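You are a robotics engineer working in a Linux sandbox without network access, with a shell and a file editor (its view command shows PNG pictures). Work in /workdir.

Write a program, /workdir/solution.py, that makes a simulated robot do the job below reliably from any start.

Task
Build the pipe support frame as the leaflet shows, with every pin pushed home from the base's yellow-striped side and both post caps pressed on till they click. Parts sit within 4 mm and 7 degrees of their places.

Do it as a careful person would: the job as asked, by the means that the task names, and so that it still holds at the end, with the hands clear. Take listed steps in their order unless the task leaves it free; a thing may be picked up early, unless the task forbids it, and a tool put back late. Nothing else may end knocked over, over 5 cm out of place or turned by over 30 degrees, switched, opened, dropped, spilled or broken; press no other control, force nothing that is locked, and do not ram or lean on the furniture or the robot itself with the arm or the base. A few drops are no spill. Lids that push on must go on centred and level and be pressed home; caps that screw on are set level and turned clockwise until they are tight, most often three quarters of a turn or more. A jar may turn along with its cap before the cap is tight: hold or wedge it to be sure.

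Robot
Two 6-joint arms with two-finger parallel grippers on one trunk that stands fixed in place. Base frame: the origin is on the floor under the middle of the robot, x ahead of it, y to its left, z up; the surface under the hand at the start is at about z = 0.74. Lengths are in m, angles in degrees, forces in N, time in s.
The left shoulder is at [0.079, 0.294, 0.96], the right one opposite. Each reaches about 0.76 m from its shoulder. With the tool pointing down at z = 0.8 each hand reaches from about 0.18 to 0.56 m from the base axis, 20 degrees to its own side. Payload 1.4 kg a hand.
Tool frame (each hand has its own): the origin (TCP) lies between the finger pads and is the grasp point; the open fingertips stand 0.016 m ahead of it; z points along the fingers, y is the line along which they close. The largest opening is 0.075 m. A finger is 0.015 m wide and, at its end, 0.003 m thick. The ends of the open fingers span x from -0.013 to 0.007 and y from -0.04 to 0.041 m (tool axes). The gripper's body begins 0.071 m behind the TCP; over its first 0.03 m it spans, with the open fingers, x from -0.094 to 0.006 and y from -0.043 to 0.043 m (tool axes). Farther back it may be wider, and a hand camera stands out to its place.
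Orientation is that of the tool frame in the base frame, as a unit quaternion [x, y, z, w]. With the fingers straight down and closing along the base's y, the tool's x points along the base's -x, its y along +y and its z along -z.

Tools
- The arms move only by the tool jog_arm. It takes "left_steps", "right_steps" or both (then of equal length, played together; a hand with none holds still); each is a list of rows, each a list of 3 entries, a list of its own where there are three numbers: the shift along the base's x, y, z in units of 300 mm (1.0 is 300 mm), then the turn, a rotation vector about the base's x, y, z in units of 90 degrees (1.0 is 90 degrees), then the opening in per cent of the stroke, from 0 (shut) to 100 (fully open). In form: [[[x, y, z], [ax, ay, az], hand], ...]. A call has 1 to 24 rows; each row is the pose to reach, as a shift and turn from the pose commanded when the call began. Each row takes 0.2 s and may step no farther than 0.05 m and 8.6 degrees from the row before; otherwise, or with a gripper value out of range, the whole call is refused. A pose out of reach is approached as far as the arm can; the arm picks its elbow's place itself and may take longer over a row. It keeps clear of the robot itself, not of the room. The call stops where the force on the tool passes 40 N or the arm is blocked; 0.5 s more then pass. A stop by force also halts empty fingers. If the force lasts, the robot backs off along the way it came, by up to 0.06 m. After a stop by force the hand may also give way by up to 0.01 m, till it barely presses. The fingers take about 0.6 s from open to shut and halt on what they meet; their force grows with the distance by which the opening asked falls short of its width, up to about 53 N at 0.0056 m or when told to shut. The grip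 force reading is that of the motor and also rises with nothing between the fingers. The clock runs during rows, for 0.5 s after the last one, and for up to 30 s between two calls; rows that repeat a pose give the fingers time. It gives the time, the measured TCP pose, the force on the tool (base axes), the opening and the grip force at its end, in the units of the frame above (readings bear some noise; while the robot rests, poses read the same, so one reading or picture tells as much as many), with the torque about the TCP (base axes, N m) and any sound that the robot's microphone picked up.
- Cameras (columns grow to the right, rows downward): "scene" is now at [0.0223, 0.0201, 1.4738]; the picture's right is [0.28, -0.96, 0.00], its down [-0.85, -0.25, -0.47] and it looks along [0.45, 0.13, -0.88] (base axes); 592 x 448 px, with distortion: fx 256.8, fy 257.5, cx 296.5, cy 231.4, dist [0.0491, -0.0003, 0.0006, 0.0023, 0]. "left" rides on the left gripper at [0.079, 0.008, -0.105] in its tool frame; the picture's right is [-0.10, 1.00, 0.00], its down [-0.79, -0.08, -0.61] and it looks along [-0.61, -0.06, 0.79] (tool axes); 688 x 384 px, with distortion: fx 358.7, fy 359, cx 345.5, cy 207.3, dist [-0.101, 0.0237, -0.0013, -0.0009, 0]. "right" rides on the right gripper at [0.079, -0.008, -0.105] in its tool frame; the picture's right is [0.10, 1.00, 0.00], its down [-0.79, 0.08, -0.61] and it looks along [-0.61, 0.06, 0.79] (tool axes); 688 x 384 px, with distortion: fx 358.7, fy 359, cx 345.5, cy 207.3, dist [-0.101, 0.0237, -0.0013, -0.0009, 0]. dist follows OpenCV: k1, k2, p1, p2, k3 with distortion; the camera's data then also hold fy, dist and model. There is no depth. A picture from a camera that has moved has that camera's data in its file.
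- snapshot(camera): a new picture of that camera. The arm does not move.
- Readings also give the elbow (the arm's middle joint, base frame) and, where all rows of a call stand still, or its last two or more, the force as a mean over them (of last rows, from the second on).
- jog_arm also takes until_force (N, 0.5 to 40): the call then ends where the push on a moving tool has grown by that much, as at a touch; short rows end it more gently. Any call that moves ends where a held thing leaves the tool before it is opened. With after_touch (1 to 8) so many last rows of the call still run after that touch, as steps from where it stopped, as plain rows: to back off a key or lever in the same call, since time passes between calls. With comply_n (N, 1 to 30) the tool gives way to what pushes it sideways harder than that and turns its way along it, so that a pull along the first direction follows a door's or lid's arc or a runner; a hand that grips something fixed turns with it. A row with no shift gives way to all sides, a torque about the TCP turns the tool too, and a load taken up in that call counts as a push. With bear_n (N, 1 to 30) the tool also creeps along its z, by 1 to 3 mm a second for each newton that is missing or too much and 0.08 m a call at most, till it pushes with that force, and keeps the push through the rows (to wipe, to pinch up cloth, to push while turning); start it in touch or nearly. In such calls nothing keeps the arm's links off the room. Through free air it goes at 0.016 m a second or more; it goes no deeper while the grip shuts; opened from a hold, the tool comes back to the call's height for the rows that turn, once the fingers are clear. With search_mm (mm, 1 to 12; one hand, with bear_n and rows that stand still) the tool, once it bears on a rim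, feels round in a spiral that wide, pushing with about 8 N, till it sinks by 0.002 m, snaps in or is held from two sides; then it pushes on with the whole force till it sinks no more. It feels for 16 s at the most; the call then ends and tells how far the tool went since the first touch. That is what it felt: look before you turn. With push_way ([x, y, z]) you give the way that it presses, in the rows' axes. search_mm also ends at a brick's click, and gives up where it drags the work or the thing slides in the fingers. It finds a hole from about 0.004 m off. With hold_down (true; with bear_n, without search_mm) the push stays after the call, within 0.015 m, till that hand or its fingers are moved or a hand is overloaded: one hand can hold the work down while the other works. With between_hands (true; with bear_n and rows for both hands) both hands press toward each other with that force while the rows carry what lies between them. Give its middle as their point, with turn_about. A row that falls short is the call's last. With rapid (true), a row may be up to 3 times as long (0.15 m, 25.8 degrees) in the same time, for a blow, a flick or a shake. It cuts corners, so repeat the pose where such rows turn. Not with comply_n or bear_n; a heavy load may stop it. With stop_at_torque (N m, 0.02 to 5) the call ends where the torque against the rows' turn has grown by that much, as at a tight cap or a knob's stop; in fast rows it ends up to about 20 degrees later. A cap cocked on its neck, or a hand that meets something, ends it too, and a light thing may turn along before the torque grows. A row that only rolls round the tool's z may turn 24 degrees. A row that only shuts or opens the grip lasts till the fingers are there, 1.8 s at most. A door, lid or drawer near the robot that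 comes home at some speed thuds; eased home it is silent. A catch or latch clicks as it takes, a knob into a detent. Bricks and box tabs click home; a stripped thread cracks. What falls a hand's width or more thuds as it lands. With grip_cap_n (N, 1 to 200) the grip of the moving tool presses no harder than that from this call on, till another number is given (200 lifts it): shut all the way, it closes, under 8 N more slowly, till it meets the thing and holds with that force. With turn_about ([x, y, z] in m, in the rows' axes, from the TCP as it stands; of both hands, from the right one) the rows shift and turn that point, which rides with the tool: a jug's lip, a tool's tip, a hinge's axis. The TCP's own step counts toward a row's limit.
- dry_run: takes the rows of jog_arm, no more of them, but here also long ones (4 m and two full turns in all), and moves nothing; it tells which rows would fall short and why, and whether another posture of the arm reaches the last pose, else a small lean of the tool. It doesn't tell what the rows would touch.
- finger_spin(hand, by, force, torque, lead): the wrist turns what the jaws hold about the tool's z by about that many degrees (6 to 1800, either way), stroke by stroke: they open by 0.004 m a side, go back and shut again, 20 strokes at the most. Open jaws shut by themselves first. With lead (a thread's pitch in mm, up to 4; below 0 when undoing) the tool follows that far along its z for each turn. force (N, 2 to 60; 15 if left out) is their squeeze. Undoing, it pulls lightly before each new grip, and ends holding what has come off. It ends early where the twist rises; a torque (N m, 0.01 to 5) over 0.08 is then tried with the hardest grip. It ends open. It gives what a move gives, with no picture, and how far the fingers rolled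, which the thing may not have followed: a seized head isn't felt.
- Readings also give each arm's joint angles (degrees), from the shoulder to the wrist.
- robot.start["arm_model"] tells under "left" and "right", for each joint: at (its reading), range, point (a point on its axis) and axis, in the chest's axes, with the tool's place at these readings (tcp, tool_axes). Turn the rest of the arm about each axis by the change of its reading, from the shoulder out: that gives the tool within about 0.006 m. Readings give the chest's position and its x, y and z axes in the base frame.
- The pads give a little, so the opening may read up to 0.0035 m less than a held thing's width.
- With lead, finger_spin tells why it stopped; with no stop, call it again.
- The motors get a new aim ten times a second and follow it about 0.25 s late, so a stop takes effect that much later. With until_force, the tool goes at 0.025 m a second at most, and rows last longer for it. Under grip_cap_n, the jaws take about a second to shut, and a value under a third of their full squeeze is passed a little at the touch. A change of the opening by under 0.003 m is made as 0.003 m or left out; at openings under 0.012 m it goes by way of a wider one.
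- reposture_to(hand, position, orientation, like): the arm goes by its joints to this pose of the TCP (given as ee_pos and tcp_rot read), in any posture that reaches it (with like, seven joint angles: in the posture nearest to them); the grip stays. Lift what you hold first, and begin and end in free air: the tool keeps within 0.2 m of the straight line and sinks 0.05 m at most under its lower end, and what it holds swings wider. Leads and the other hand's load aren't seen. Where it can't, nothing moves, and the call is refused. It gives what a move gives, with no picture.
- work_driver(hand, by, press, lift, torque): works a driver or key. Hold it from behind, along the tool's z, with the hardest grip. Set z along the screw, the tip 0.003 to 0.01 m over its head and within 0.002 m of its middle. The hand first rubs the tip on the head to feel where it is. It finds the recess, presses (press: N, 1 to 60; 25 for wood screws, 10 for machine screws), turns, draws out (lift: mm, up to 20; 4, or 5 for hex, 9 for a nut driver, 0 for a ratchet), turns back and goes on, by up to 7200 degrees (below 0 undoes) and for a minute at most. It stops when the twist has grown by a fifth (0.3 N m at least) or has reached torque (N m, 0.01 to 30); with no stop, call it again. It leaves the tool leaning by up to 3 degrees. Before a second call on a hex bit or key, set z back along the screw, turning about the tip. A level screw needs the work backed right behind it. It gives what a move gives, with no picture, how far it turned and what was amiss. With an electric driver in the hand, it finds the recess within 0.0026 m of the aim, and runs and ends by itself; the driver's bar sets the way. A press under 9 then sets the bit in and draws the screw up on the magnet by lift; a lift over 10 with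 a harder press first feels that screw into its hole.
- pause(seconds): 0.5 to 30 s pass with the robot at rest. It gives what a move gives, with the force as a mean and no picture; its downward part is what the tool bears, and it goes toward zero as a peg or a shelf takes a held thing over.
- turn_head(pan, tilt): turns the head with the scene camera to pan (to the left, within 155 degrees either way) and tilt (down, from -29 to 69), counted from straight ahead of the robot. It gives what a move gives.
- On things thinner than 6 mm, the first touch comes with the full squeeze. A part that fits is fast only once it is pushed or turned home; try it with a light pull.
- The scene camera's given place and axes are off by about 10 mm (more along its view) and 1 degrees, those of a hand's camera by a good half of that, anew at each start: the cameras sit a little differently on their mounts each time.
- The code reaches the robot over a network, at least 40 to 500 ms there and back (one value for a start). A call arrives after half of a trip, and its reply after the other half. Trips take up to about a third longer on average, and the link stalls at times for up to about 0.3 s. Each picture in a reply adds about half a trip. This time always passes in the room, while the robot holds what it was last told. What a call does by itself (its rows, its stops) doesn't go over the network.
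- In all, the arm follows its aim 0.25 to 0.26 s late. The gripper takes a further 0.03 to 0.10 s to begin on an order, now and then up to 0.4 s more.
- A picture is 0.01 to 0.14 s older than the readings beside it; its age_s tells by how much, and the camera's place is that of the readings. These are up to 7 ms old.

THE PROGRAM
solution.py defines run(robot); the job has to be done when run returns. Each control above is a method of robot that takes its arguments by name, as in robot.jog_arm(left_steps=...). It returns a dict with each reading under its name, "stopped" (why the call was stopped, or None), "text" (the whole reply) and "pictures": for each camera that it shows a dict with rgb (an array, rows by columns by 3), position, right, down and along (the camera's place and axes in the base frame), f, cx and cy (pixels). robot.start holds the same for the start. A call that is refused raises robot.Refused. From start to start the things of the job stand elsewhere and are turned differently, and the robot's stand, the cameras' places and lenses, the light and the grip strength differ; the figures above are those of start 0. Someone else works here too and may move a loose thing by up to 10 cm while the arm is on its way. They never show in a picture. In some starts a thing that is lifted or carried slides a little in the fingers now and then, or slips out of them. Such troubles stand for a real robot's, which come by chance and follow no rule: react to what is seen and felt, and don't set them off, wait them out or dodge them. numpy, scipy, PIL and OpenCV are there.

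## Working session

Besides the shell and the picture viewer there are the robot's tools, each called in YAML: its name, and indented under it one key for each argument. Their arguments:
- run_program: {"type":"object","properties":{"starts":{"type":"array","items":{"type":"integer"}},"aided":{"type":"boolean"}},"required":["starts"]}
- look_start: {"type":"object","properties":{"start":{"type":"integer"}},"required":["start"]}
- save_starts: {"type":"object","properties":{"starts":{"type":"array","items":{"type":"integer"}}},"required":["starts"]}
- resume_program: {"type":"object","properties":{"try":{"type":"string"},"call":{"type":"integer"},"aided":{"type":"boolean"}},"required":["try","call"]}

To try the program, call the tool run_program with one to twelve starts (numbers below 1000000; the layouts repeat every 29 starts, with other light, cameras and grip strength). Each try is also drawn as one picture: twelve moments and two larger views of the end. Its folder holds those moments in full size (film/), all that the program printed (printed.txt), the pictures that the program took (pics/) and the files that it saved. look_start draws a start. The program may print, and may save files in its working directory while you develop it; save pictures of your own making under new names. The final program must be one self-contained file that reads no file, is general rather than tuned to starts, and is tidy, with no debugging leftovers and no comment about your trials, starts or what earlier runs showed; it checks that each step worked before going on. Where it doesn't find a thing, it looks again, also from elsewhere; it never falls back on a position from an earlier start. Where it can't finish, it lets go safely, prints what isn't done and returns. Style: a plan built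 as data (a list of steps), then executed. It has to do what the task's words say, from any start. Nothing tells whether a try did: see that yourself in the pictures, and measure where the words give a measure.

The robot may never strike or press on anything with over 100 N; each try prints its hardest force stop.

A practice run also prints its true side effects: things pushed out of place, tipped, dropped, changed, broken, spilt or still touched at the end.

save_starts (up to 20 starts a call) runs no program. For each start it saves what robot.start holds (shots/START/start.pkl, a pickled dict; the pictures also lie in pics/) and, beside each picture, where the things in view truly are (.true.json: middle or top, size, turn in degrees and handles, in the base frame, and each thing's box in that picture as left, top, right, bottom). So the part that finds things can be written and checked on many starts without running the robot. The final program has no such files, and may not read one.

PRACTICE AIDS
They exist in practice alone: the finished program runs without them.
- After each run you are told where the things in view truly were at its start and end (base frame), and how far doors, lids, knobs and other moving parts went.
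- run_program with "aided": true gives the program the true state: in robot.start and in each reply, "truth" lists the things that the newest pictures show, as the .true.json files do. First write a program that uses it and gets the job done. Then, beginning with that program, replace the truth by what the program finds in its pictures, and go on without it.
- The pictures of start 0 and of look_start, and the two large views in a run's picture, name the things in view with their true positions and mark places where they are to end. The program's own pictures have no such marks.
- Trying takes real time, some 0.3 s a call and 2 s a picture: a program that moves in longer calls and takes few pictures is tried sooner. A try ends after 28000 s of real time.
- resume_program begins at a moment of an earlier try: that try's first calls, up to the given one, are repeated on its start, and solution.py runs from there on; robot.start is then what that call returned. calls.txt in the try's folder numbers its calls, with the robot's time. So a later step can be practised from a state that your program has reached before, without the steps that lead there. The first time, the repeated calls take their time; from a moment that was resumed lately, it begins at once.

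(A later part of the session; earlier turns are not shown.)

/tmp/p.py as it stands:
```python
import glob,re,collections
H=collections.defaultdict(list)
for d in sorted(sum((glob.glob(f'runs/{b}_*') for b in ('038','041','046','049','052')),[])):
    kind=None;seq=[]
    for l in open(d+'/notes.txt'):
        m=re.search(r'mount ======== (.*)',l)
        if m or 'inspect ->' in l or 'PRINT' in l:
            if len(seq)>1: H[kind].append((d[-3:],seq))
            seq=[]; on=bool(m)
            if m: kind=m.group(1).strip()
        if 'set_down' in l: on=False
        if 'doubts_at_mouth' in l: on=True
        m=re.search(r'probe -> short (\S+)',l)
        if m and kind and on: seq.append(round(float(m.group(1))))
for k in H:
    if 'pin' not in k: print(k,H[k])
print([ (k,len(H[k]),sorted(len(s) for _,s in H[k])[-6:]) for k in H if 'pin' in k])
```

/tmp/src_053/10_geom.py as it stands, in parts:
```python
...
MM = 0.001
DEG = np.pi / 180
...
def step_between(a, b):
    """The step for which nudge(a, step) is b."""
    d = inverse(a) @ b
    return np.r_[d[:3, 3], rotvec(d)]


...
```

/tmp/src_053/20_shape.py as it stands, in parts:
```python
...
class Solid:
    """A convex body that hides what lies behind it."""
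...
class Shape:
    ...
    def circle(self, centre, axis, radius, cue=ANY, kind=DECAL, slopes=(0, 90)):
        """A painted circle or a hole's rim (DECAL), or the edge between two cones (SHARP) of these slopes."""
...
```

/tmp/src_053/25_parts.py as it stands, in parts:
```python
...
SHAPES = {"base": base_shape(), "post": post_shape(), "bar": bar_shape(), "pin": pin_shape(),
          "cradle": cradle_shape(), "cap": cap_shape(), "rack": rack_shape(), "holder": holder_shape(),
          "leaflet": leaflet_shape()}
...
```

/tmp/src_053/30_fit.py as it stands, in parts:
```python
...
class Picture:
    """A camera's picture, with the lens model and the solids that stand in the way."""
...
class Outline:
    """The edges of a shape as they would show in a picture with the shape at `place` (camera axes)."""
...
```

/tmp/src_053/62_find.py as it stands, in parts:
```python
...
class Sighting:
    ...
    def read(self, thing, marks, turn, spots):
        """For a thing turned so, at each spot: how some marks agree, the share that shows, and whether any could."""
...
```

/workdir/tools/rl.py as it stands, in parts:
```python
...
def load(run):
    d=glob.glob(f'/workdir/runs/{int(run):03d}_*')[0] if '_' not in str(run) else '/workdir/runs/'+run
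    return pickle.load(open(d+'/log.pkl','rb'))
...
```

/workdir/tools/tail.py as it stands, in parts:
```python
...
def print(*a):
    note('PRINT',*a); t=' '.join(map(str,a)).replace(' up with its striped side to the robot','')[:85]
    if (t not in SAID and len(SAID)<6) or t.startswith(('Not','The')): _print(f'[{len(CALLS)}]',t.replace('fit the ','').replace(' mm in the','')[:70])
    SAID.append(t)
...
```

run_program:
  starts: [418,421,422,423,424,425,426,427,428,429,430,431]

```text
start 418: the program ran to its end; ended at 1674 s after 1112 calls; force stops 0; side effects: none; picture: runs/053_start418/film.png
truly, at the start (base frame, m): frame base middle [0.395, -0.001, 0.768], turned 102.0 degrees; frame post middle [0.431, 0.385, 0.835], turned -130.0 degrees; frame pin middle [0.338, 0.332, 0.763], turned -90.0 degrees; frame pin middle [0.338, 0.28, 0.763], turned -90.0 degrees; frame pin middle [0.338, 0.228, 0.763], turned -90.0 degrees; frame crossbar middle [0.241, 0.226, 0.755], turned -80.0 degrees; pipe cradle middle [0.52, 0.295, 0.755], turned 40.0 degrees; frame post middle [0.517, -0.005, 0.835], turned 98.0 degrees; frame pin middle [0.338, -0.268, 0.763], turned -90.0 degrees; frame pin middle [0.338, -0.32, 0.763], turned -90.0 degrees; frame pin middle [0.338, -0.372, 0.763], turned -90.0 degrees; frame crossbar middle [0.217, -0.324, 0.755], turned -86.0 degrees; pipe cradle middle [0.622, -0.215, 0.755], turned -18.0 degrees; post cap middle [0.517, 0.166, 0.751], turned 61.0 degrees; post cap middle [0.586, -0.356, 0.751], turned -52.0 degrees; leaflet middle [0.684, 0.049, 0.873], turned -95.0 degrees
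truly, at the end (base frame, m): frame base middle [0.441, -0.05, 0.768], turned -82.0 degrees; frame post middle [0.455, -0.15, 0.847], turned 98.0 degrees; frame pin middle [0.421, 0.049, 0.886], turned -83.0 degrees; frame pin middle [0.421, 0.048, 0.816], turned -82.0 degrees; frame pin middle [0.416, 0.047, 0.782], turned -90.0 degrees; frame crossbar middle [0.441, -0.05, 0.906], turned -83.0 degrees; pipe cradle middle [0.442, -0.05, 0.854], turned 97.0 degrees; frame post middle [0.428, 0.049, 0.847], turned -172.0 degrees; frame pin middle [0.447, -0.15, 0.816], turned -82.0 degrees; frame pin middle [0.447, -0.15, 0.886], turned -82.0 degrees; frame pin middle [0.442, -0.151, 0.782], turned -74.0 degrees; frame crossbar middle [0.442, -0.051, 0.836], turned -82.0 degrees; pipe cradle middle [0.442, -0.051, 0.924], turned -83.0 degrees; post cap middle [0.428, 0.049, 0.945], turned 8.0 degrees; post cap middle [0.455, -0.15, 0.945], turned 8.0 degrees; lock bolt middle [0.262, 0.544, 0.772], turned -90.0 degrees
[291] pin at 30 left post: the left hand can't reach
[1112] The frame is built.
cpu 122 calls 1112

start 421: the program ran to its end; ended at 1440 s after 1021 calls; force stops 0; side effects: none; picture: runs/053_start421/film.png
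truly, at the start (base frame, m): frame base middle [0.379, -0.108, 0.768], turned -92.0 degrees; frame post middle [0.379, 0.313, 0.761], turned 61.0 degrees; frame pin middle [0.306, 0.282, 0.758], turned -93.0 degrees; frame pin middle [0.338, 0.23, 0.763], turned -90.0 degrees; frame pin middle [0.338, 0.178, 0.763], turned -90.0 degrees; frame crossbar middle [0.213, 0.248, 0.755], turned -79.0 degrees; pipe cradle middle [0.627, 0.232, 0.755], turned 138.0 degrees; frame post middle [0.631, -0.363, 0.835], turned 179.0 degrees; frame pin middle [0.338, -0.318, 0.763], turned -90.0 degrees; frame pin middle [0.338, -0.37, 0.763], turned -90.0 degrees; frame pin middle [0.338, -0.422, 0.763], turned -90.0 degrees; frame crossbar middle [0.229, -0.254, 0.755], turned -88.0 degrees; pipe cradle middle [0.234, -0.494, 0.755], turned -105.0 degrees; post cap middle [0.587, 0.358, 0.751], turned -99.0 degrees; post cap middle [0.481, -0.48, 0.751], turned 150.0 degrees; leaflet middle [0.672, -0.07, 0.873], turned -89.0 degrees
truly, at the end (base frame, m): frame base middle [0.438, -0.101, 0.768], turned -82.0 degrees; frame post middle [0.452, -0.201, 0.847], turned 98.0 degrees; frame pin middle [0.445, -0.202, 0.886], turned -81.0 degrees; frame pin middle [0.416, -0.004, 0.816], turned -79.0 degrees; frame pin middle [0.411, -0.004, 0.782], turned -91.0 degrees; frame crossbar middle [0.438, -0.102, 0.906], turned -81.0 degrees; pipe cradle middle [0.439, -0.102, 0.924], turned 98.0 degrees; frame post middle [0.423, -0.002, 0.847], turned -171.0 degrees; frame pin middle [0.44, -0.202, 0.782], turned -74.0 degrees; frame pin middle [0.445, -0.201, 0.816], turned -81.0 degrees; frame pin middle [0.416, -0.003, 0.886], turned -81.0 degrees; frame crossbar middle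 [0.438, -0.102, 0.836], turned 98.0 degrees; pipe cradle middle [0.438, -0.102, 0.854], turned -82.0 degrees; post cap middle [0.452, -0.201, 0.945], turned -81.0 degrees; post cap middle [0.423, -0.002, 0.945], turned 9.0 degrees; lock bolt middle [0.262, 0.494, 0.772], turned -90.0 degrees
[1021] The frame is built.
cpu 120 calls 1021

start 422: the program ran to its end; ended at 1513 s after 1148 calls; force stops 0; side effects: none; picture: runs/053_start422/film.png
truly, at the start (base frame, m): frame base middle [0.458, -0.008, 0.768], turned 88.0 degrees; frame post middle [0.348, 0.062, 0.835], turned -59.0 degrees; frame pin middle [0.388, 0.282, 0.763], turned -90.0 degrees; frame pin middle [0.388, 0.23, 0.763], turned -90.0 degrees; frame pin middle [0.388, 0.178, 0.763], turned -90.0 degrees; frame crossbar middle [0.243, 0.246, 0.755], turned -89.0 degrees; pipe cradle middle [0.632, 0.259, 0.755], turned -107.0 degrees; frame post middle [0.627, -0.357, 0.835], turned -45.0 degrees; frame pin middle [0.388, -0.318, 0.763], turned -90.0 degrees; frame pin middle [0.388, -0.37, 0.763], turned -90.0 degrees; frame pin middle [0.388, -0.422, 0.763], turned -90.0 degrees; frame crossbar middle [0.336, -0.137, 0.755], turned 79.0 degrees; pipe cradle middle [0.586, -0.422, 0.755], turned -66.0 degrees; post cap middle [0.545, 0.332, 0.751], turned 132.0 degrees; post cap middle [0.488, -0.394, 0.751], turned -140.0 degrees; lock bolt middle [0.378, 0.494, 0.772], turned -90.0 degrees
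truly, at the end (base frame, m): frame base middle [0.455, -0.096, 0.768], turned -79.0 degrees; frame post middle [0.436, 0.003, 0.847], turned 11.0 degrees; frame pin middle [0.466, -0.195, 0.886], turned -78.0 degrees; frame pin middle [0.429, 0.001, 0.886], turned -79.0 degrees; frame pin middle [0.425, 0.0, 0.782], turned -77.0 degrees; frame crossbar middle [0.455, -0.095, 0.906], turned -79.0 degrees; pipe cradle middle [0.456, -0.096, 0.924], turned -79.0 degrees; frame post middle [0.473, -0.194, 0.847], turned 11.0 degrees; frame pin middle [0.466, -0.195, 0.816], turned -79.0 degrees; frame pin middle [0.461, -0.196, 0.782], turned -78.0 degrees; frame pin middle [0.429, 0.002, 0.816], turned -80.0 degrees; frame crossbar middle [0.455, -0.096, 0.836], turned -79.0 degrees; pipe cradle middle [0.456, -0.095, 0.854], turned -79.0 degrees; post cap middle [0.436, 0.003, 0.945], turned 11.0 degrees; post cap middle [0.473, -0.194, 0.945], turned -80.0 degrees; lock bolt middle [0.312, 0.494, 0.772], turned -90.0 degrees
[85] set the base: a bar isn't where it was
[1148] The frame is built.
cpu 156 calls 1148

start 423: the program ran to its end; ended at 1357 s after 1020 calls; force stops 0; side effects: none; picture: runs/053_start423/film.png
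truly, at the start (base frame, m): frame base middle [0.478, 0.084, 0.768], turned -86.0 degrees; frame post middle [0.379, 0.124, 0.835], turned -180.0 degrees; frame pin middle [0.338, 0.432, 0.763], turned -90.0 degrees; frame pin middle [0.338, 0.38, 0.763], turned -90.0 degrees; frame pin middle [0.338, 0.328, 0.763], turned -90.0 degrees; frame crossbar middle [0.214, 0.409, 0.755], turned -91.0 degrees; pipe cradle middle [0.492, 0.436, 0.755], turned 40.0 degrees; frame post middle [0.589, -0.202, 0.835], turned 45.0 degrees; frame pin middle [0.338, -0.168, 0.763], turned -90.0 degrees; frame pin middle [0.338, -0.22, 0.763], turned -90.0 degrees; frame pin middle [0.338, -0.272, 0.763], turned -90.0 degrees; frame crossbar middle [0.232, -0.179, 0.755], turned -84.0 degrees; pipe cradle middle [0.228, -0.344, 0.755], turned 11.0 degrees; post cap middle [0.535, 0.517, 0.751], turned -169.0 degrees; post cap middle [0.267, 0.003, 0.751], turned -116.0 degrees; leaflet middle [0.683, 0.128, 0.873], turned -97.0 degrees
truly, at the end (base frame, m): frame base middle [0.443, 0.104, 0.768], turned -99.0 degrees; frame post middle [0.458, 0.203, 0.847], turned -99.0 degrees; frame pin middle [0.421, 0.006, 0.886], turned -99.0 degrees; frame pin middle [0.451, 0.204, 0.886], turned -100.0 degrees; frame pin middle [0.451, 0.204, 0.816], turned -98.0 degrees; frame crossbar middle [0.443, 0.104, 0.836], turned -99.0 degrees; pipe cradle middle [0.444, 0.103, 0.854], turned 81.0 degrees; frame post middle [0.428, 0.005, 0.847], turned 81.0 degrees; frame pin middle [0.415, 0.007, 0.782], turned -91.0 degrees; frame pin middle [0.421, 0.006, 0.816], turned -99.0 degrees; frame pin middle [0.446, 0.205, 0.782], turned -90.0 degrees; frame crossbar middle [0.443,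 0.105, 0.906], turned -99.0 degrees; pipe cradle middle [0.444, 0.105, 0.924], turned 81.0 degrees; post cap middle [0.428, 0.005, 0.945], turned -9.0 degrees; post cap middle [0.458, 0.203, 0.945], turned -9.0 degrees; lock bolt middle [0.262, 0.644, 0.772], turned -90.0 degrees
[1020] The frame is built.
cpu 122 calls 1020

start 424: the program ran to its end; ended at 1796 s after 992 calls; force stops 0; side effects: none; picture: runs/053_start424/film.png
truly, at the start (base frame, m): frame base middle [0.57, -0.013, 0.768], turned -92.0 degrees; frame post middle [0.701, 0.305, 0.835], turned 107.0 degrees; frame pin middle [0.438, 0.332, 0.763], turned -90.0 degrees; frame pin middle [0.438, 0.28, 0.763], turned -90.0 degrees; frame pin middle [0.438, 0.228, 0.763], turned -90.0 degrees; frame crossbar middle [0.327, 0.337, 0.755], turned 86.0 degrees; pipe cradle middle [0.415, 0.053, 0.755], turned -148.0 degrees; frame post middle [0.424, -0.146, 0.835], turned 77.0 degrees; frame pin middle [0.438, -0.268, 0.763], turned -90.0 degrees; frame pin middle [0.438, -0.32, 0.763], turned -90.0 degrees; frame pin middle [0.438, -0.372, 0.763], turned -90.0 degrees; frame crossbar middle [0.343, -0.27, 0.755], turned -94.0 degrees; pipe cradle middle [0.626, -0.346, 0.755], turned -81.0 degrees; post cap middle [0.43, 0.425, 0.751], turned -108.0 degrees; post cap middle [0.703, -0.345, 0.751], turned -6.0 degrees
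truly, at the end (base frame, m): frame base middle [0.443, -0.049, 0.768], turned -83.0 degrees; frame post middle [0.455, -0.148, 0.847], turned 7.0 degrees; frame pin middle [0.447, -0.149, 0.816], turned -84.0 degrees; frame pin middle [0.423, 0.05, 0.816], turned -86.0 degrees; frame pin middle [0.419, 0.05, 0.782], turned -92.0 degrees; frame crossbar middle [0.443, -0.049, 0.906], turned -83.0 degrees; pipe cradle middle [0.445, -0.048, 0.854], turned 97.0 degrees; frame post middle [0.431, 0.051, 0.847], turned 7.0 degrees; frame pin middle [0.443, -0.149, 0.782], turned -86.0 degrees; frame pin middle [0.448, -0.149, 0.886], turned -82.0 degrees; frame pin middle [0.424, 0.05, 0.886], turned -81.0 degrees; frame crossbar middle [0.444, -0.049, 0.836], turned 97.0 degrees; pipe cradle middle [0.443, -0.05, 0.924], turned -83.0 degrees; post cap middle [0.431, 0.051, 0.945], turned -173.0 degrees; post cap middle [0.455, -0.148, 0.945], turned 7.0 degrees; lock bolt middle [0.362, 0.544, 0.772], turned -90.0 degrees
[992] The frame is built.
cpu 131 calls 992

start 425: the program ran to its end; ended at 1545 s after 895 calls; force stops 0; side effects: none; picture: runs/053_start425/film.png
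truly, at the start (base frame, m): frame base middle [0.438, 0.024, 0.768], turned -89.0 degrees; frame post middle [0.533, 0.143, 0.835], turned -18.0 degrees; frame pin middle [0.388, 0.382, 0.763], turned -90.0 degrees; frame pin middle [0.388, 0.33, 0.763], turned -90.0 degrees; frame pin middle [0.388, 0.278, 0.763], turned -90.0 degrees; frame crossbar middle [0.254, 0.23, 0.755], turned -89.0 degrees; pipe cradle middle [0.324, 0.111, 0.755], turned 180.0 degrees; frame post middle [0.324, -0.104, 0.835], turned 124.0 degrees; frame pin middle [0.388, -0.218, 0.763], turned -90.0 degrees; frame pin middle [0.388, -0.27, 0.763], turned -90.0 degrees; frame pin middle [0.388, -0.322, 0.763], turned -90.0 degrees; frame crossbar middle [0.265, -0.267, 0.755], turned -79.0 degrees; pipe cradle middle [0.475, -0.351, 0.755], turned 77.0 degrees; post cap middle [0.358, 0.209, 0.751], turned -127.0 degrees; post cap middle [0.586, -0.343, 0.751], turned 14.0 degrees
truly, at the end (base frame, m): frame base middle [0.437, 0.059, 0.768], turned -97.0 degrees; frame post middle [0.45, 0.158, 0.847], turned -7.0 degrees; frame pin middle [0.443, 0.158, 0.816], turned -98.0 degrees; frame pin middle [0.438, 0.16, 0.782], turned -95.0 degrees; frame pin middle [0.412, -0.039, 0.782], turned -98.0 degrees; frame crossbar middle [0.438, 0.059, 0.836], turned -98.0 degrees; pipe cradle middle [0.438, 0.059, 0.854], turned -97.0 degrees; frame post middle [0.425, -0.041, 0.847], turned -98.0 degrees; frame pin middle [0.417, -0.04, 0.886], turned -98.0 degrees; frame pin middle [0.418, -0.039, 0.816], turned -98.0 degrees; frame pin middle [0.443, 0.159, 0.886], turned -98.0 degrees; frame crossbar middle [0.438, 0.058, 0.906], turned -97.0 degrees; pipe cradle middle [0.438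, 0.058, 0.924], turned 82.0 degrees; post cap middle [0.45, 0.158, 0.945], turned 83.0 degrees; post cap middle [0.425, -0.041, 0.945], turned 82.0 degrees; lock bolt middle [0.312, 0.594, 0.772], turned -90.0 degrees
[895] The frame is built.
cpu 124 calls 895

start 426: the program ran to its end; ended at 1629 s after 996 calls; force stops 0; side effects: none; picture: runs/053_start426/film.png
truly, at the start (base frame, m): frame base middle [0.371, -0.034, 0.768], turned -100.0 degrees; frame post middle [0.508, 0.334, 0.835], turned -128.0 degrees; frame pin middle [0.338, 0.332, 0.763], turned -90.0 degrees; frame pin middle [0.338, 0.28, 0.763], turned -90.0 degrees; frame pin middle [0.338, 0.228, 0.763], turned -90.0 degrees; frame crossbar middle [0.244, 0.217, 0.755], turned -94.0 degrees; pipe cradle middle [0.429, 0.167, 0.755], turned -123.0 degrees; frame post middle [0.222, -0.143, 0.835], turned 23.0 degrees; frame pin middle [0.338, -0.268, 0.763], turned -90.0 degrees; frame pin middle [0.338, -0.32, 0.763], turned -90.0 degrees; frame pin middle [0.338, -0.372, 0.763], turned -90.0 degrees; frame crossbar middle [0.219, -0.315, 0.755], turned -93.0 degrees; pipe cradle middle [0.513, -0.151, 0.755], turned -62.0 degrees; post cap middle [0.492, 0.079, 0.751], turned 9.0 degrees; post cap middle [0.322, -0.456, 0.751], turned 129.0 degrees; leaflet middle [0.667, 0.004, 0.873], turned -87.0 degrees
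truly, at the end (base frame, m): frame base middle [0.442, -0.05, 0.768], turned -81.0 degrees; frame post middle [0.458, -0.149, 0.847], turned 99.0 degrees; frame pin middle [0.419, 0.047, 0.886], turned -81.0 degrees; frame pin middle [0.419, 0.048, 0.816], turned -81.0 degrees; frame pin middle [0.414, 0.047, 0.782], turned -89.0 degrees; frame crossbar middle [0.442, -0.051, 0.836], turned -81.0 degrees; pipe cradle middle [0.443, -0.052, 0.924], turned 99.0 degrees; frame post middle [0.426, 0.048, 0.847], turned 99.0 degrees; frame pin middle [0.445, -0.151, 0.782], turned -74.0 degrees; frame pin middle [0.451, -0.15, 0.816], turned -81.0 degrees; frame pin middle [0.45, -0.151, 0.886], turned -80.0 degrees; frame crossbar middle [0.443, -0.051, 0.906], turned -81.0 degrees; pipe cradle middle [0.443, -0.051, 0.854], turned -81.0 degrees; post cap middle [0.426, 0.048, 0.945], turned 99.0 degrees; post cap middle [0.458, -0.149, 0.945], turned -171.0 degrees; lock bolt middle [0.262, 0.544, 0.772], turned -90.0 degrees
[996] The frame is built.
cpu 141 calls 996

start 427: the program ran to its end; ended at 1349 s after 1002 calls; force stops 0; side effects: none; picture: runs/053_start427/film.png
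truly, at the start (base frame, m): frame base middle [0.414, 0.093, 0.768], turned -91.0 degrees; frame post middle [0.416, 0.507, 0.835], turned -59.0 degrees; frame pin middle [0.388, 0.432, 0.763], turned -90.0 degrees; frame pin middle [0.388, 0.38, 0.763], turned -90.0 degrees; frame pin middle [0.388, 0.328, 0.763], turned -90.0 degrees; frame crossbar middle [0.29, 0.387, 0.755], turned -88.0 degrees; pipe cradle middle [0.535, 0.214, 0.755], turned -40.0 degrees; frame post middle [0.275, 0.04, 0.835], turned -105.0 degrees; frame pin middle [0.388, -0.168, 0.763], turned -90.0 degrees; frame pin middle [0.388, -0.22, 0.763], turned -90.0 degrees; frame pin middle [0.388, -0.272, 0.763], turned -90.0 degrees; frame crossbar middle [0.289, -0.245, 0.755], turned -84.0 degrees; pipe cradle middle [0.546, 0.02, 0.755], turned 173.0 degrees; post cap middle [0.569, 0.484, 0.751], turned 7.0 degrees; post cap middle [0.519, -0.34, 0.751], turned 50.0 degrees; lock bolt middle [0.312, 0.644, 0.772], turned -90.0 degrees
truly, at the end (base frame, m): frame base middle [0.44, 0.111, 0.768], turned -98.0 degrees; frame post middle [0.427, 0.011, 0.847], turned -98.0 degrees; frame pin middle [0.447, 0.21, 0.816], turned -98.0 degrees; frame pin middle [0.414, 0.013, 0.782], turned -100.0 degrees; frame pin middle [0.442, 0.212, 0.782], turned -107.0 degrees; frame crossbar middle [0.441, 0.111, 0.836], turned -98.0 degrees; pipe cradle middle [0.441, 0.109, 0.924], turned -97.0 degrees; frame post middle [0.454, 0.209, 0.847], turned 172.0 degrees; frame pin middle [0.419, 0.012, 0.816], turned -97.0 degrees; frame pin middle [0.447, 0.211, 0.886], turned -98.0 degrees; frame pin middle [0.42, 0.012, 0.886], turned -97.0 degrees; frame crossbar middle [0.44, 0.11,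 0.906], turned -98.0 degrees; pipe cradle middle [0.441, 0.111, 0.854], turned 82.0 degrees; post cap middle [0.454, 0.209, 0.945], turned -8.0 degrees; post cap middle [0.427, 0.011, 0.945], turned 172.0 degrees; lock bolt middle [0.312, 0.644, 0.772], turned -90.0 degrees
[1002] The frame is built.
cpu 129 calls 1002

start 428: the program ran to its end; ended at 1287 s after 934 calls; force stops 0; side effects: none; picture: runs/053_start428/film.png
truly, at the start (base frame, m): frame base middle [0.452, -0.044, 0.768], turned 104.0 degrees; frame post middle [0.494, 0.359, 0.835], turned 61.0 degrees; frame pin middle [0.388, 0.332, 0.763], turned -90.0 degrees; frame pin middle [0.388, 0.28, 0.763], turned -90.0 degrees; frame pin middle [0.388, 0.228, 0.763], turned -90.0 degrees; frame crossbar middle [0.245, 0.181, 0.755], turned -93.0 degrees; pipe cradle middle [0.351, 0.149, 0.755], turned 58.0 degrees; frame post middle [0.63, -0.392, 0.835], turned 115.0 degrees; frame pin middle [0.388, -0.268, 0.763], turned -90.0 degrees; frame pin middle [0.388, -0.32, 0.763], turned -90.0 degrees; frame pin middle [0.388, -0.372, 0.763], turned -90.0 degrees; frame crossbar middle [0.286, -0.307, 0.755], turned -80.0 degrees; pipe cradle middle [0.482, -0.35, 0.755], turned 79.0 degrees; post cap middle [0.456, 0.16, 0.751], turned 82.0 degrees; post cap middle [0.578, -0.171, 0.751], turned 86.0 degrees
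truly, at the end (base frame, m): frame base middle [0.442, -0.052, 0.768], turned -82.0 degrees; frame post middle [0.429, 0.047, 0.847], turned 8.0 degrees; frame pin middle [0.447, -0.153, 0.886], turned -81.0 degrees; frame pin middle [0.448, -0.152, 0.816], turned -82.0 degrees; frame pin middle [0.422, 0.046, 0.886], turned -82.0 degrees; frame crossbar middle [0.442, -0.052, 0.906], turned -82.0 degrees; pipe cradle middle [0.444, -0.052, 0.924], turned 98.0 degrees; frame post middle [0.455, -0.152, 0.847], turned 98.0 degrees; frame pin middle [0.416, 0.046, 0.781], turned -82.0 degrees; frame pin middle [0.422, 0.046, 0.816], turned -83.0 degrees; frame pin middle [0.443, -0.153, 0.782], turned -82.0 degrees; frame crossbar middle [0.443, -0.053, 0.836], turned 98.0 degrees; pipe cradle middle [0.444, -0.053, 0.854], turned 98.0 degrees; post cap middle [0.429, 0.047, 0.945], turned 98.0 degrees; post cap middle [0.455, -0.152, 0.945], turned 8.0 degrees; lock bolt middle [0.312, 0.544, 0.772], turned -90.0 degrees
[934] The frame is built.
cpu 117 calls 934

start 429: the program ran to its end; ended at 1727 s after 1013 calls; force stops 0; side effects: none; picture: runs/053_start429/film.png
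truly, at the start (base frame, m): frame base middle [0.37, 0.008, 0.768], turned -104.0 degrees; frame post middle [0.511, -0.068, 0.835], turned 56.0 degrees; frame pin middle [0.338, 0.332, 0.763], turned -90.0 degrees; frame pin middle [0.338, 0.28, 0.763], turned -90.0 degrees; frame pin middle [0.338, 0.228, 0.763], turned -90.0 degrees; frame crossbar middle [0.216, 0.16, 0.755], turned -96.0 degrees; pipe cradle middle [0.485, 0.349, 0.755], turned 40.0 degrees; frame post middle [0.566, -0.388, 0.835], turned 146.0 degrees; frame pin middle [0.338, -0.268, 0.763], turned -90.0 degrees; frame pin middle [0.338, -0.32, 0.763], turned -90.0 degrees; frame pin middle [0.338, -0.372, 0.763], turned -90.0 degrees; frame crossbar middle [0.213, -0.236, 0.755], turned -93.0 degrees; pipe cradle middle [0.583, -0.307, 0.755], turned -123.0 degrees; post cap middle [0.602, 0.385, 0.751], turned -36.0 degrees; post cap middle [0.381, -0.198, 0.751], turned -83.0 degrees; leaflet middle [0.667, 0.029, 0.873], turned -85.0 degrees
truly, at the end (base frame, m): frame base middle [0.432, -0.052, 0.768], turned -84.0 degrees; frame post middle [0.421, 0.048, 0.847], turned 96.0 degrees; frame pin middle [0.414, 0.047, 0.886], turned -84.0 degrees; frame pin middle [0.414, 0.047, 0.816], turned -84.0 degrees; frame pin middle [0.409, 0.047, 0.782], turned -92.0 degrees; frame crossbar middle [0.432, -0.052, 0.836], turned -84.0 degrees; pipe cradle middle [0.432, -0.053, 0.924], turned -84.0 degrees; frame post middle [0.442, -0.151, 0.847], turned -175.0 degrees; frame pin middle [0.435, -0.151, 0.886], turned -84.0 degrees; frame pin middle [0.435, -0.151, 0.816], turned -85.0 degrees; frame pin middle [0.429, -0.152, 0.781], turned -76.0 degrees; frame crossbar middle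 [0.432, -0.052, 0.906], turned -84.0 degrees; pipe cradle middle [0.433, -0.052, 0.854], turned -84.0 degrees; post cap middle [0.442, -0.151, 0.945], turned -85.0 degrees; post cap middle [0.421, 0.048, 0.945], turned -84.0 degrees; lock bolt middle [0.262, 0.544, 0.772], turned -90.0 degrees
[1013] The frame is built.
cpu 127 calls 1013

start 430: the program ran to its end; ended at 1721 s after 1111 calls; force stops 0; side effects: none; picture: runs/053_start430/film.png
truly, at the start (base frame, m): frame base middle [0.357, -0.084, 0.768], turned -179.0 degrees; frame post middle [0.593, 0.335, 0.835], turned -33.0 degrees; frame pin middle [0.338, 0.332, 0.763], turned -90.0 degrees; frame pin middle [0.338, 0.28, 0.763], turned -90.0 degrees; frame pin middle [0.338, 0.228, 0.763], turned -90.0 degrees; frame crossbar middle [0.217, 0.193, 0.755], turned -107.0 degrees; pipe cradle middle [0.396, 0.05, 0.755], turned -165.0 degrees; frame post middle [0.392, -0.193, 0.835], turned -19.0 degrees; frame pin middle [0.338, -0.268, 0.763], turned -90.0 degrees; frame pin middle [0.338, -0.32, 0.763], turned -90.0 degrees; frame pin middle [0.338, -0.372, 0.763], turned -90.0 degrees; frame crossbar middle [0.218, -0.311, 0.755], turned -94.0 degrees; pipe cradle middle [0.329, -0.18, 0.755], turned -2.0 degrees; post cap middle [0.359, 0.141, 0.751], turned 177.0 degrees; post cap middle [0.545, -0.431, 0.751], turned 173.0 degrees; leaflet middle [0.642, -0.028, 0.873], turned -95.0 degrees
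truly, at the end (base frame, m): frame base middle [0.443, -0.049, 0.768], turned -81.0 degrees; frame post middle [0.428, 0.05, 0.847], turned 9.0 degrees; frame pin middle [0.446, -0.149, 0.782], turned -90.0 degrees; frame pin middle [0.421, 0.048, 0.816], turned -80.0 degrees; frame pin middle [0.416, 0.048, 0.782], turned -90.0 degrees; frame crossbar middle [0.443, -0.05, 0.906], turned -81.0 degrees; pipe cradle middle [0.444, -0.049, 0.854], turned 98.0 degrees; frame post middle [0.458, -0.148, 0.847], turned 98.0 degrees; frame pin middle [0.451, -0.149, 0.886], turned -81.0 degrees; frame pin middle [0.45, -0.149, 0.816], turned -82.0 degrees; frame pin middle [0.421, 0.048, 0.886], turned -81.0 degrees; frame crossbar middle [0.443, -0.048, 0.836], turned 98.0 degrees; pipe cradle middle [0.444, -0.049, 0.924], turned -82.0 degrees; post cap middle [0.428, 0.05, 0.945], turned 98.0 degrees; post cap middle [0.458, -0.148, 0.945], turned 99.0 degrees; lock bolt middle [0.262, 0.544, 0.772], turned -90.0 degrees
[1111] The frame is built.
cpu 139 calls 1111

start 431: the program ran to its end; ended at 1303 s after 978 calls; force stops 0; side effects: none; picture: runs/053_start431/film.png
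truly, at the start (base frame, m): frame base middle [0.414, -0.013, 0.768], turned -98.0 degrees; frame post middle [0.59, 0.273, 0.835], turned -175.0 degrees; frame pin middle [0.338, 0.332, 0.763], turned -90.0 degrees; frame pin middle [0.338, 0.28, 0.763], turned -90.0 degrees; frame pin middle [0.338, 0.228, 0.763], turned -90.0 degrees; frame crossbar middle [0.202, 0.285, 0.755], turned -99.0 degrees; pipe cradle middle [0.228, 0.103, 0.755], turned -54.0 degrees; frame post middle [0.303, 0.059, 0.835], turned 137.0 degrees; frame pin middle [0.338, -0.268, 0.763], turned -90.0 degrees; frame pin middle [0.338, -0.32, 0.763], turned -90.0 degrees; frame pin middle [0.338, -0.372, 0.763], turned -90.0 degrees; frame crossbar middle [0.227, -0.297, 0.755], turned 94.0 degrees; pipe cradle middle [0.423, -0.42, 0.755], turned 97.0 degrees; post cap middle [0.574, 0.334, 0.751], turned -1.0 degrees; post cap middle [0.341, -0.204, 0.751], turned -72.0 degrees; lock bolt middle [0.262, 0.544, 0.772], turned -90.0 degrees
truly, at the end (base frame, m): frame base middle [0.44, -0.051, 0.768], turned -82.0 degrees; frame post middle [0.454, -0.15, 0.847], turned 98.0 degrees; frame pin middle [0.42, 0.046, 0.886], turned -82.0 degrees; frame pin middle [0.42, 0.048, 0.816], turned -82.0 degrees; frame pin middle [0.415, 0.047, 0.782], turned -91.0 degrees; frame crossbar middle [0.441, -0.051, 0.906], turned -82.0 degrees; pipe cradle middle [0.442, -0.051, 0.924], turned -83.0 degrees; frame post middle [0.427, 0.048, 0.847], turned -172.0 degrees; frame pin middle [0.446, -0.151, 0.886], turned -81.0 degrees; frame pin middle [0.446, -0.151, 0.816], turned -82.0 degrees; frame pin middle [0.441, -0.152, 0.782], turned -81.0 degrees; frame crossbar middle [0.441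, -0.052, 0.836], turned -82.0 degrees; pipe cradle middle [0.441, -0.051, 0.854], turned 98.0 degrees; post cap middle [0.427, 0.048, 0.945], turned 8.0 degrees; post cap middle [0.454, -0.15, 0.945], turned -82.0 degrees; lock bolt middle [0.262, 0.544, 0.772], turned -90.0 degrees
[978] The frame is built.
cpu 135 calls 978
```

```bash
cd /workdir; for d in runs/0[0-3]*_* runs/040_* runs/041_* runs/042_* runs/046_*; do case $d in runs/006*|runs/005*) ;; *) rm -rf $d/log.pkl; find $d/pics -type f ! -name '000_*' -delete 2>/dev/null;; esac; done; df -h /workdir | tail -1; tools/n 053_start418 236 345 | head -70; sed -i "s/('038','041','046','049','052')/('053',)/" /tmp/p.py; tools/py /tmp/p.py; grep -h MOVED runs/053_*/notes.txt | wc -l;  grep -h MOVED runs/052_*/notes.txt | wc -l; grep MOVED runs/053_*/notes.txt | cut -c10-120 | head -50
```

```text
/dev/vda        252G   17G   65G  21% /
[240]   doubts_at_mouth -> [1.33]
[240] travel right [0.371, -0.248, 0.935]
[243]   doubts_at_mouth -> [0.48]
[265]   probe -> short 0.4 side [ 0.7 -0.3  0. ]
[265] travel right [0.16, -0.5, 1.0]
[269] travel left [0.41, -0.101, 0.956]
[272]   inspect -> right post [0.9 0.6 0.7]
[272] mount ======== pin at 30 mm in the left post
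[272] take left pin cost 2.5 hold 28 [-34.    0.    7.5] lean 10 twin 0 cant 0 way 0
[272] travel left [0.295, 0.229, 0.828]
[282]   pinch left 15.8
[285] travel left [0.32, 0.045, 0.787]
[291]   MOVED pin [-0.3 -0.2 -7.1  0.2  9.8 -0.5]
[291] PRINT fit the pin at 30 mm in the left post: the left hand can't reach
[291] set_down pin [0.27, 0.02, 0.747]
[291] travel left [0.27, 0.056, 0.784]
[296]   MOVED pin [  0.8  -0.3   4.9  -0.4 -11.8   0.3]
[303]   probe -> short -1.4 side [ 2.  -0.8  0. ]
[307] travel left [0.16, 0.5, 1.0]
[313] mount ======== pin at 30 mm in the left post
[313] take left pin cost 2.8 hold 28 [-34.    0.    7.5] lean 10 twin 0 cant 0 way 0
[313] travel left [0.272, 0.059, 0.813]
[328]   pinch left 16.2
[331] travel left [0.315, 0.047, 0.787]
[339]   doubts_at_mouth -> [0.48]
right post [('421', [40, 41, 8])]
[('pin at 65 mm in the left post', 2, [2, 2]), ('pin at 135 mm in the left post', 4, [2, 2, 2, 2]), ('pin at 30 mm in the left post', 6, [2, 2, 2, 2, 3, 4]), ('pin at 135 mm in the right post', 3, [2, 2, 2]), ('pin at 30 mm in the right post', 2, [2, 2]), ('pin at 65 mm in the right post', 1, [2])]
31
22
start418/notes.txt:[291]   MOVED pin [-0.3 -0.2 -7.1  0.2  9.8 -0.5]
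start418/notes.txt:[296]   MOVED pin [  0.8  -0.3   4.9  -0.4 -11.8   0.3]
start418/notes.txt:[378]   MOVED pin [-1.1 -0.1  5.1  0.1 -0.2 -0.6]
start418/notes.txt:[713]   MOVED pin [ 1.5 -0.2  1.   0.1 -3.6 -0.5]
start418/notes.txt:[865]   MOVED bar [-1.  -0.2 -2.7 -0.5  1.9 -0.2]
start421/notes.txt:[148]   MOVED post [ 1.8  0.4 -0.6 -0.1  1.5 -0.1]
start421/notes.txt:[415]   MOVED pin [ 3.5 -0.  -1.5  0.  -3.4 -0. ]
start421/notes.txt:[646]   MOVED pin [-1.7 -0.1  4.4  0.1  0.5 -0.7]
start421/notes.txt:[679]   MOVED pin [-1.6 -0.7 -5.2 -0.2  0.6  0. ]
start422/notes.txt:[594]   MOVED pin [ 0.2 -0.8  0.6 -0.1 -1.2 -1. ]
start422/notes.txt:[831]   MOVED pin [ 1.6 -0.9 -0.6 -0.1 -0.4 -1.1]
start423/notes.txt:[284]   MOVED pin [-0.1 -1.   1.4  0.  -3.  -1.9]
start423/notes.txt:[293]   MOVED pin [ 1.6  0.9 -1.4  0.1 -0.   0.9]
start423/notes.txt:[335]   MOVED pin [ 0.3 -0.9  0.2 -0.  -2.2 -1.5]
start424/notes.txt:[346]   MOVED pin [ 4.4  1.3 -2.1  0.2  1.3  1.1]
start424/notes.txt:[494]   MOVED bar [-2.4 -0.3 -4.4 -0.5  5.4 -0.1]
start425/notes.txt:[131]   MOVED base [ 2.3 -1.9  1.9 -0.   0.3  0.3]
start425/notes.txt:[264]   MOVED pin [-0.1  1.   0.7  0.1 -1.   1.1]
start427/notes.txt:[255]   MOVED pin [-0.6  0.4  0.8 -0.1 -1.   1. ]
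start427/notes.txt:[312]   MOVED pin [ 3.7 -0.3 -1.1 -0.1 -1.5 -0. ]
start427/notes.txt:[364]   MOVED pin [-0.7  0.7  0.6  0.1 -0.5  0.8]
start427/notes.txt:[496]   MOVED bar [-0.7  0.4 -2.4  0.7  3.  -0.2]
start427/notes.txt:[992]   MOVED pin [ 1.5 -0.1 -0.4  0.   1.4 -4. ]
start428/notes.txt:[248]   MOVED pin [ 0.2  1.  -0.2  0.  -0.2  1.4]
start429/notes.txt:[382]   MOVED pin [ 3.  -0.1 -1.2  0.  -3.7 -0.1]
start430/notes.txt:[471]   MOVED pin [-2.  -1.   1.7 -0.1 -0.5 -1.4]
start430/notes.txt:[525]   MOVED pin [ 3.1 -0.  -3.8 -0.1 -1.3  0.6]
start430/notes.txt:[625]   MOVED bar [-1.8 -0.1 -2.4 -0.1  3.4 -0. ]
start430/notes.txt:[835]   MOVED bar [-1.9 -0.3 -4.1  0.2  4.8 -0.1]
start431/notes.txt:[250]   MOVED pin [ 1.4 -0.5 -2.9  0.1  2.1 -0.9]
start431/notes.txt:[312]   MOVED pin [-2.2 -0.1  5.8 -0.1 -0.5  0.2]
```

```bash
cd /workdir; tools/n 053_start418 282 304 all; cat > /tmp/v.py <<'E'
exec(open('tools/rl.py').read())
run,calls,kind=sys.argv[1],[int(a) for a in sys.argv[3:]],sys.argv[2]
L=load(run); ims=[]
for i in calls:
    n,k,r=L['calls'][i-1]; p=Picture(r['pictures'][k['camera']])
    fs=[f for f in L['fits'] if f['call']==i-1 and f['kind']==kind]
    for f in fs: print(i,f['wide'],f['points'],round(f['support'],2),round(f['surprise'],1),np.r_[step_between(f['prior'],f['place'])[:3]/MM,step_between(f['prior'],f['place'])[3:]/DEG])
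    S=4; im=cv2.resize(p.rgb[...,::-1],None,fx=S,fy=S,interpolation=cv2.INTER_CUBIC); raw=im.copy(); px=[]
    for P,col in ((fs[0]['prior'],(0,0,255)),(fs[-1]['place'],(0,255,0))):
        p.blockers=[(a,[Solid(c) for c in b],m) for a,b,m in fs[-1]['blockers']]
        o=Outline(p,SHAPES[kind],P); px.append(o.pixels)
        for q in o.pixels: cv2.circle(im,tuple(((q+.5)*S).astype(int).tolist()),1,col,-1)
    c=((np.vstack(px).mean(0))*S).astype(int); x0=np.clip(c[0]-200,0,im.shape[1]-400); y0=np.clip(c[1]-220,0,im.shape[0]-440)
    ims.append(np.vstack([raw[y0:y0+440,x0:x0+400],im[y0:y0+440,x0:x0+400]]))
cv2.imwrite('view/a.png',np.hstack(ims))
E
cp /tmp/v.py tools/fv.py; tools/py tools/fv.py 053_start418 pin 285 291 296
```

```text
[282]   pinch left 15.8
[285]    fit 285 left pin held n145 sup 0.72 sur 7.0 fr 0.7 [-0.4  0.7  2.1  0.  -2.3  1.1]
[285]    fit 285 left pin held n145 sup 0.72 sur 7.0 fr 0.7 [-0.4  0.7  2.1  0.  -2.3  1.1]
[285] travel left [0.32, 0.045, 0.787]
[291]    fit 291 left base  n266 sup 0.81 sur 23.8 fr 0.5 [-5.8 -4.8 -0.8  0.2  0.2  0.2]
[291]    fit 291 left pin held n142 sup 0.55 sur 0.8 fr 0.0 [-0.6  0.   0.2  0.   0.1  0. ]
[291]   MOVED pin [-0.3 -0.2 -7.1  0.2  9.8 -0.5]
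[291]    fit 291 left pin held n136 sup 0.72 sur 0.0 fr 1.0 [ 0.  -0.  -0.1  0.   0.1 -0. ]
[291] PRINT fit the pin at 30 mm in the left post: the left hand can't reach
[291] set_down pin [0.27, 0.02, 0.747]
[291] travel left [0.27, 0.056, 0.784]
[296]    fit 296 left pin held n139 sup 0.62 sur 2.3 fr 0.0 [-0.7 -0.4  0.4 -0.   0.2 -0.2]
[296]   MOVED pin [  0.8  -0.3   4.9  -0.4 -11.8   0.3]
[296]    fit 296 left pin held n132 sup 0.75 sur 0.1 fr 1.0 [ 0.2 -0.  -0.1 -0.  -0.2  0.1]
[303]   probe -> short -1.4 side [ 2.  -0.8  0. ]
285 True 142 0.7 1.2 [-0.6  0.6  1.2 -0.  -0.7  1.3]
285 False 145 0.72 7.0 [-0.4  0.7  2.1  0.  -2.3  1.1]
285 True 144 0.73 1.5 [-0.3  0.1  1.4  0.  -1.6  0.1]
285 False 145 0.72 7.0 [-0.4  0.7  2.1  0.  -2.3  1.1]
291 True 135 0.72 2.3 [-0.3 -0.2 -7.1  0.2  9.8 -0.5]
291 False 142 0.55 0.8 [-0.6  0.   0.2  0.   0.1  0. ]
291 True 134 0.71 0.1 [ 0.   0.  -0.1  0.   0.3  0. ]
291 False 136 0.72 0.0 [ 0.  -0.  -0.1  0.   0.1 -0. ]
296 True 132 0.75 3.7 [  0.8  -0.3   4.9  -0.4 -11.8   0.3]
296 False 139 0.62 2.3 [-0.7 -0.4  0.4 -0.   0.2 -0.2]
296 True 132 0.75 0.1 [ 0.1 -0.  -0.1 -0.  -0.1  0. ]
296 False 132 0.75 0.1 [ 0.2 -0.  -0.1 -0.  -0.2  0.1]
```

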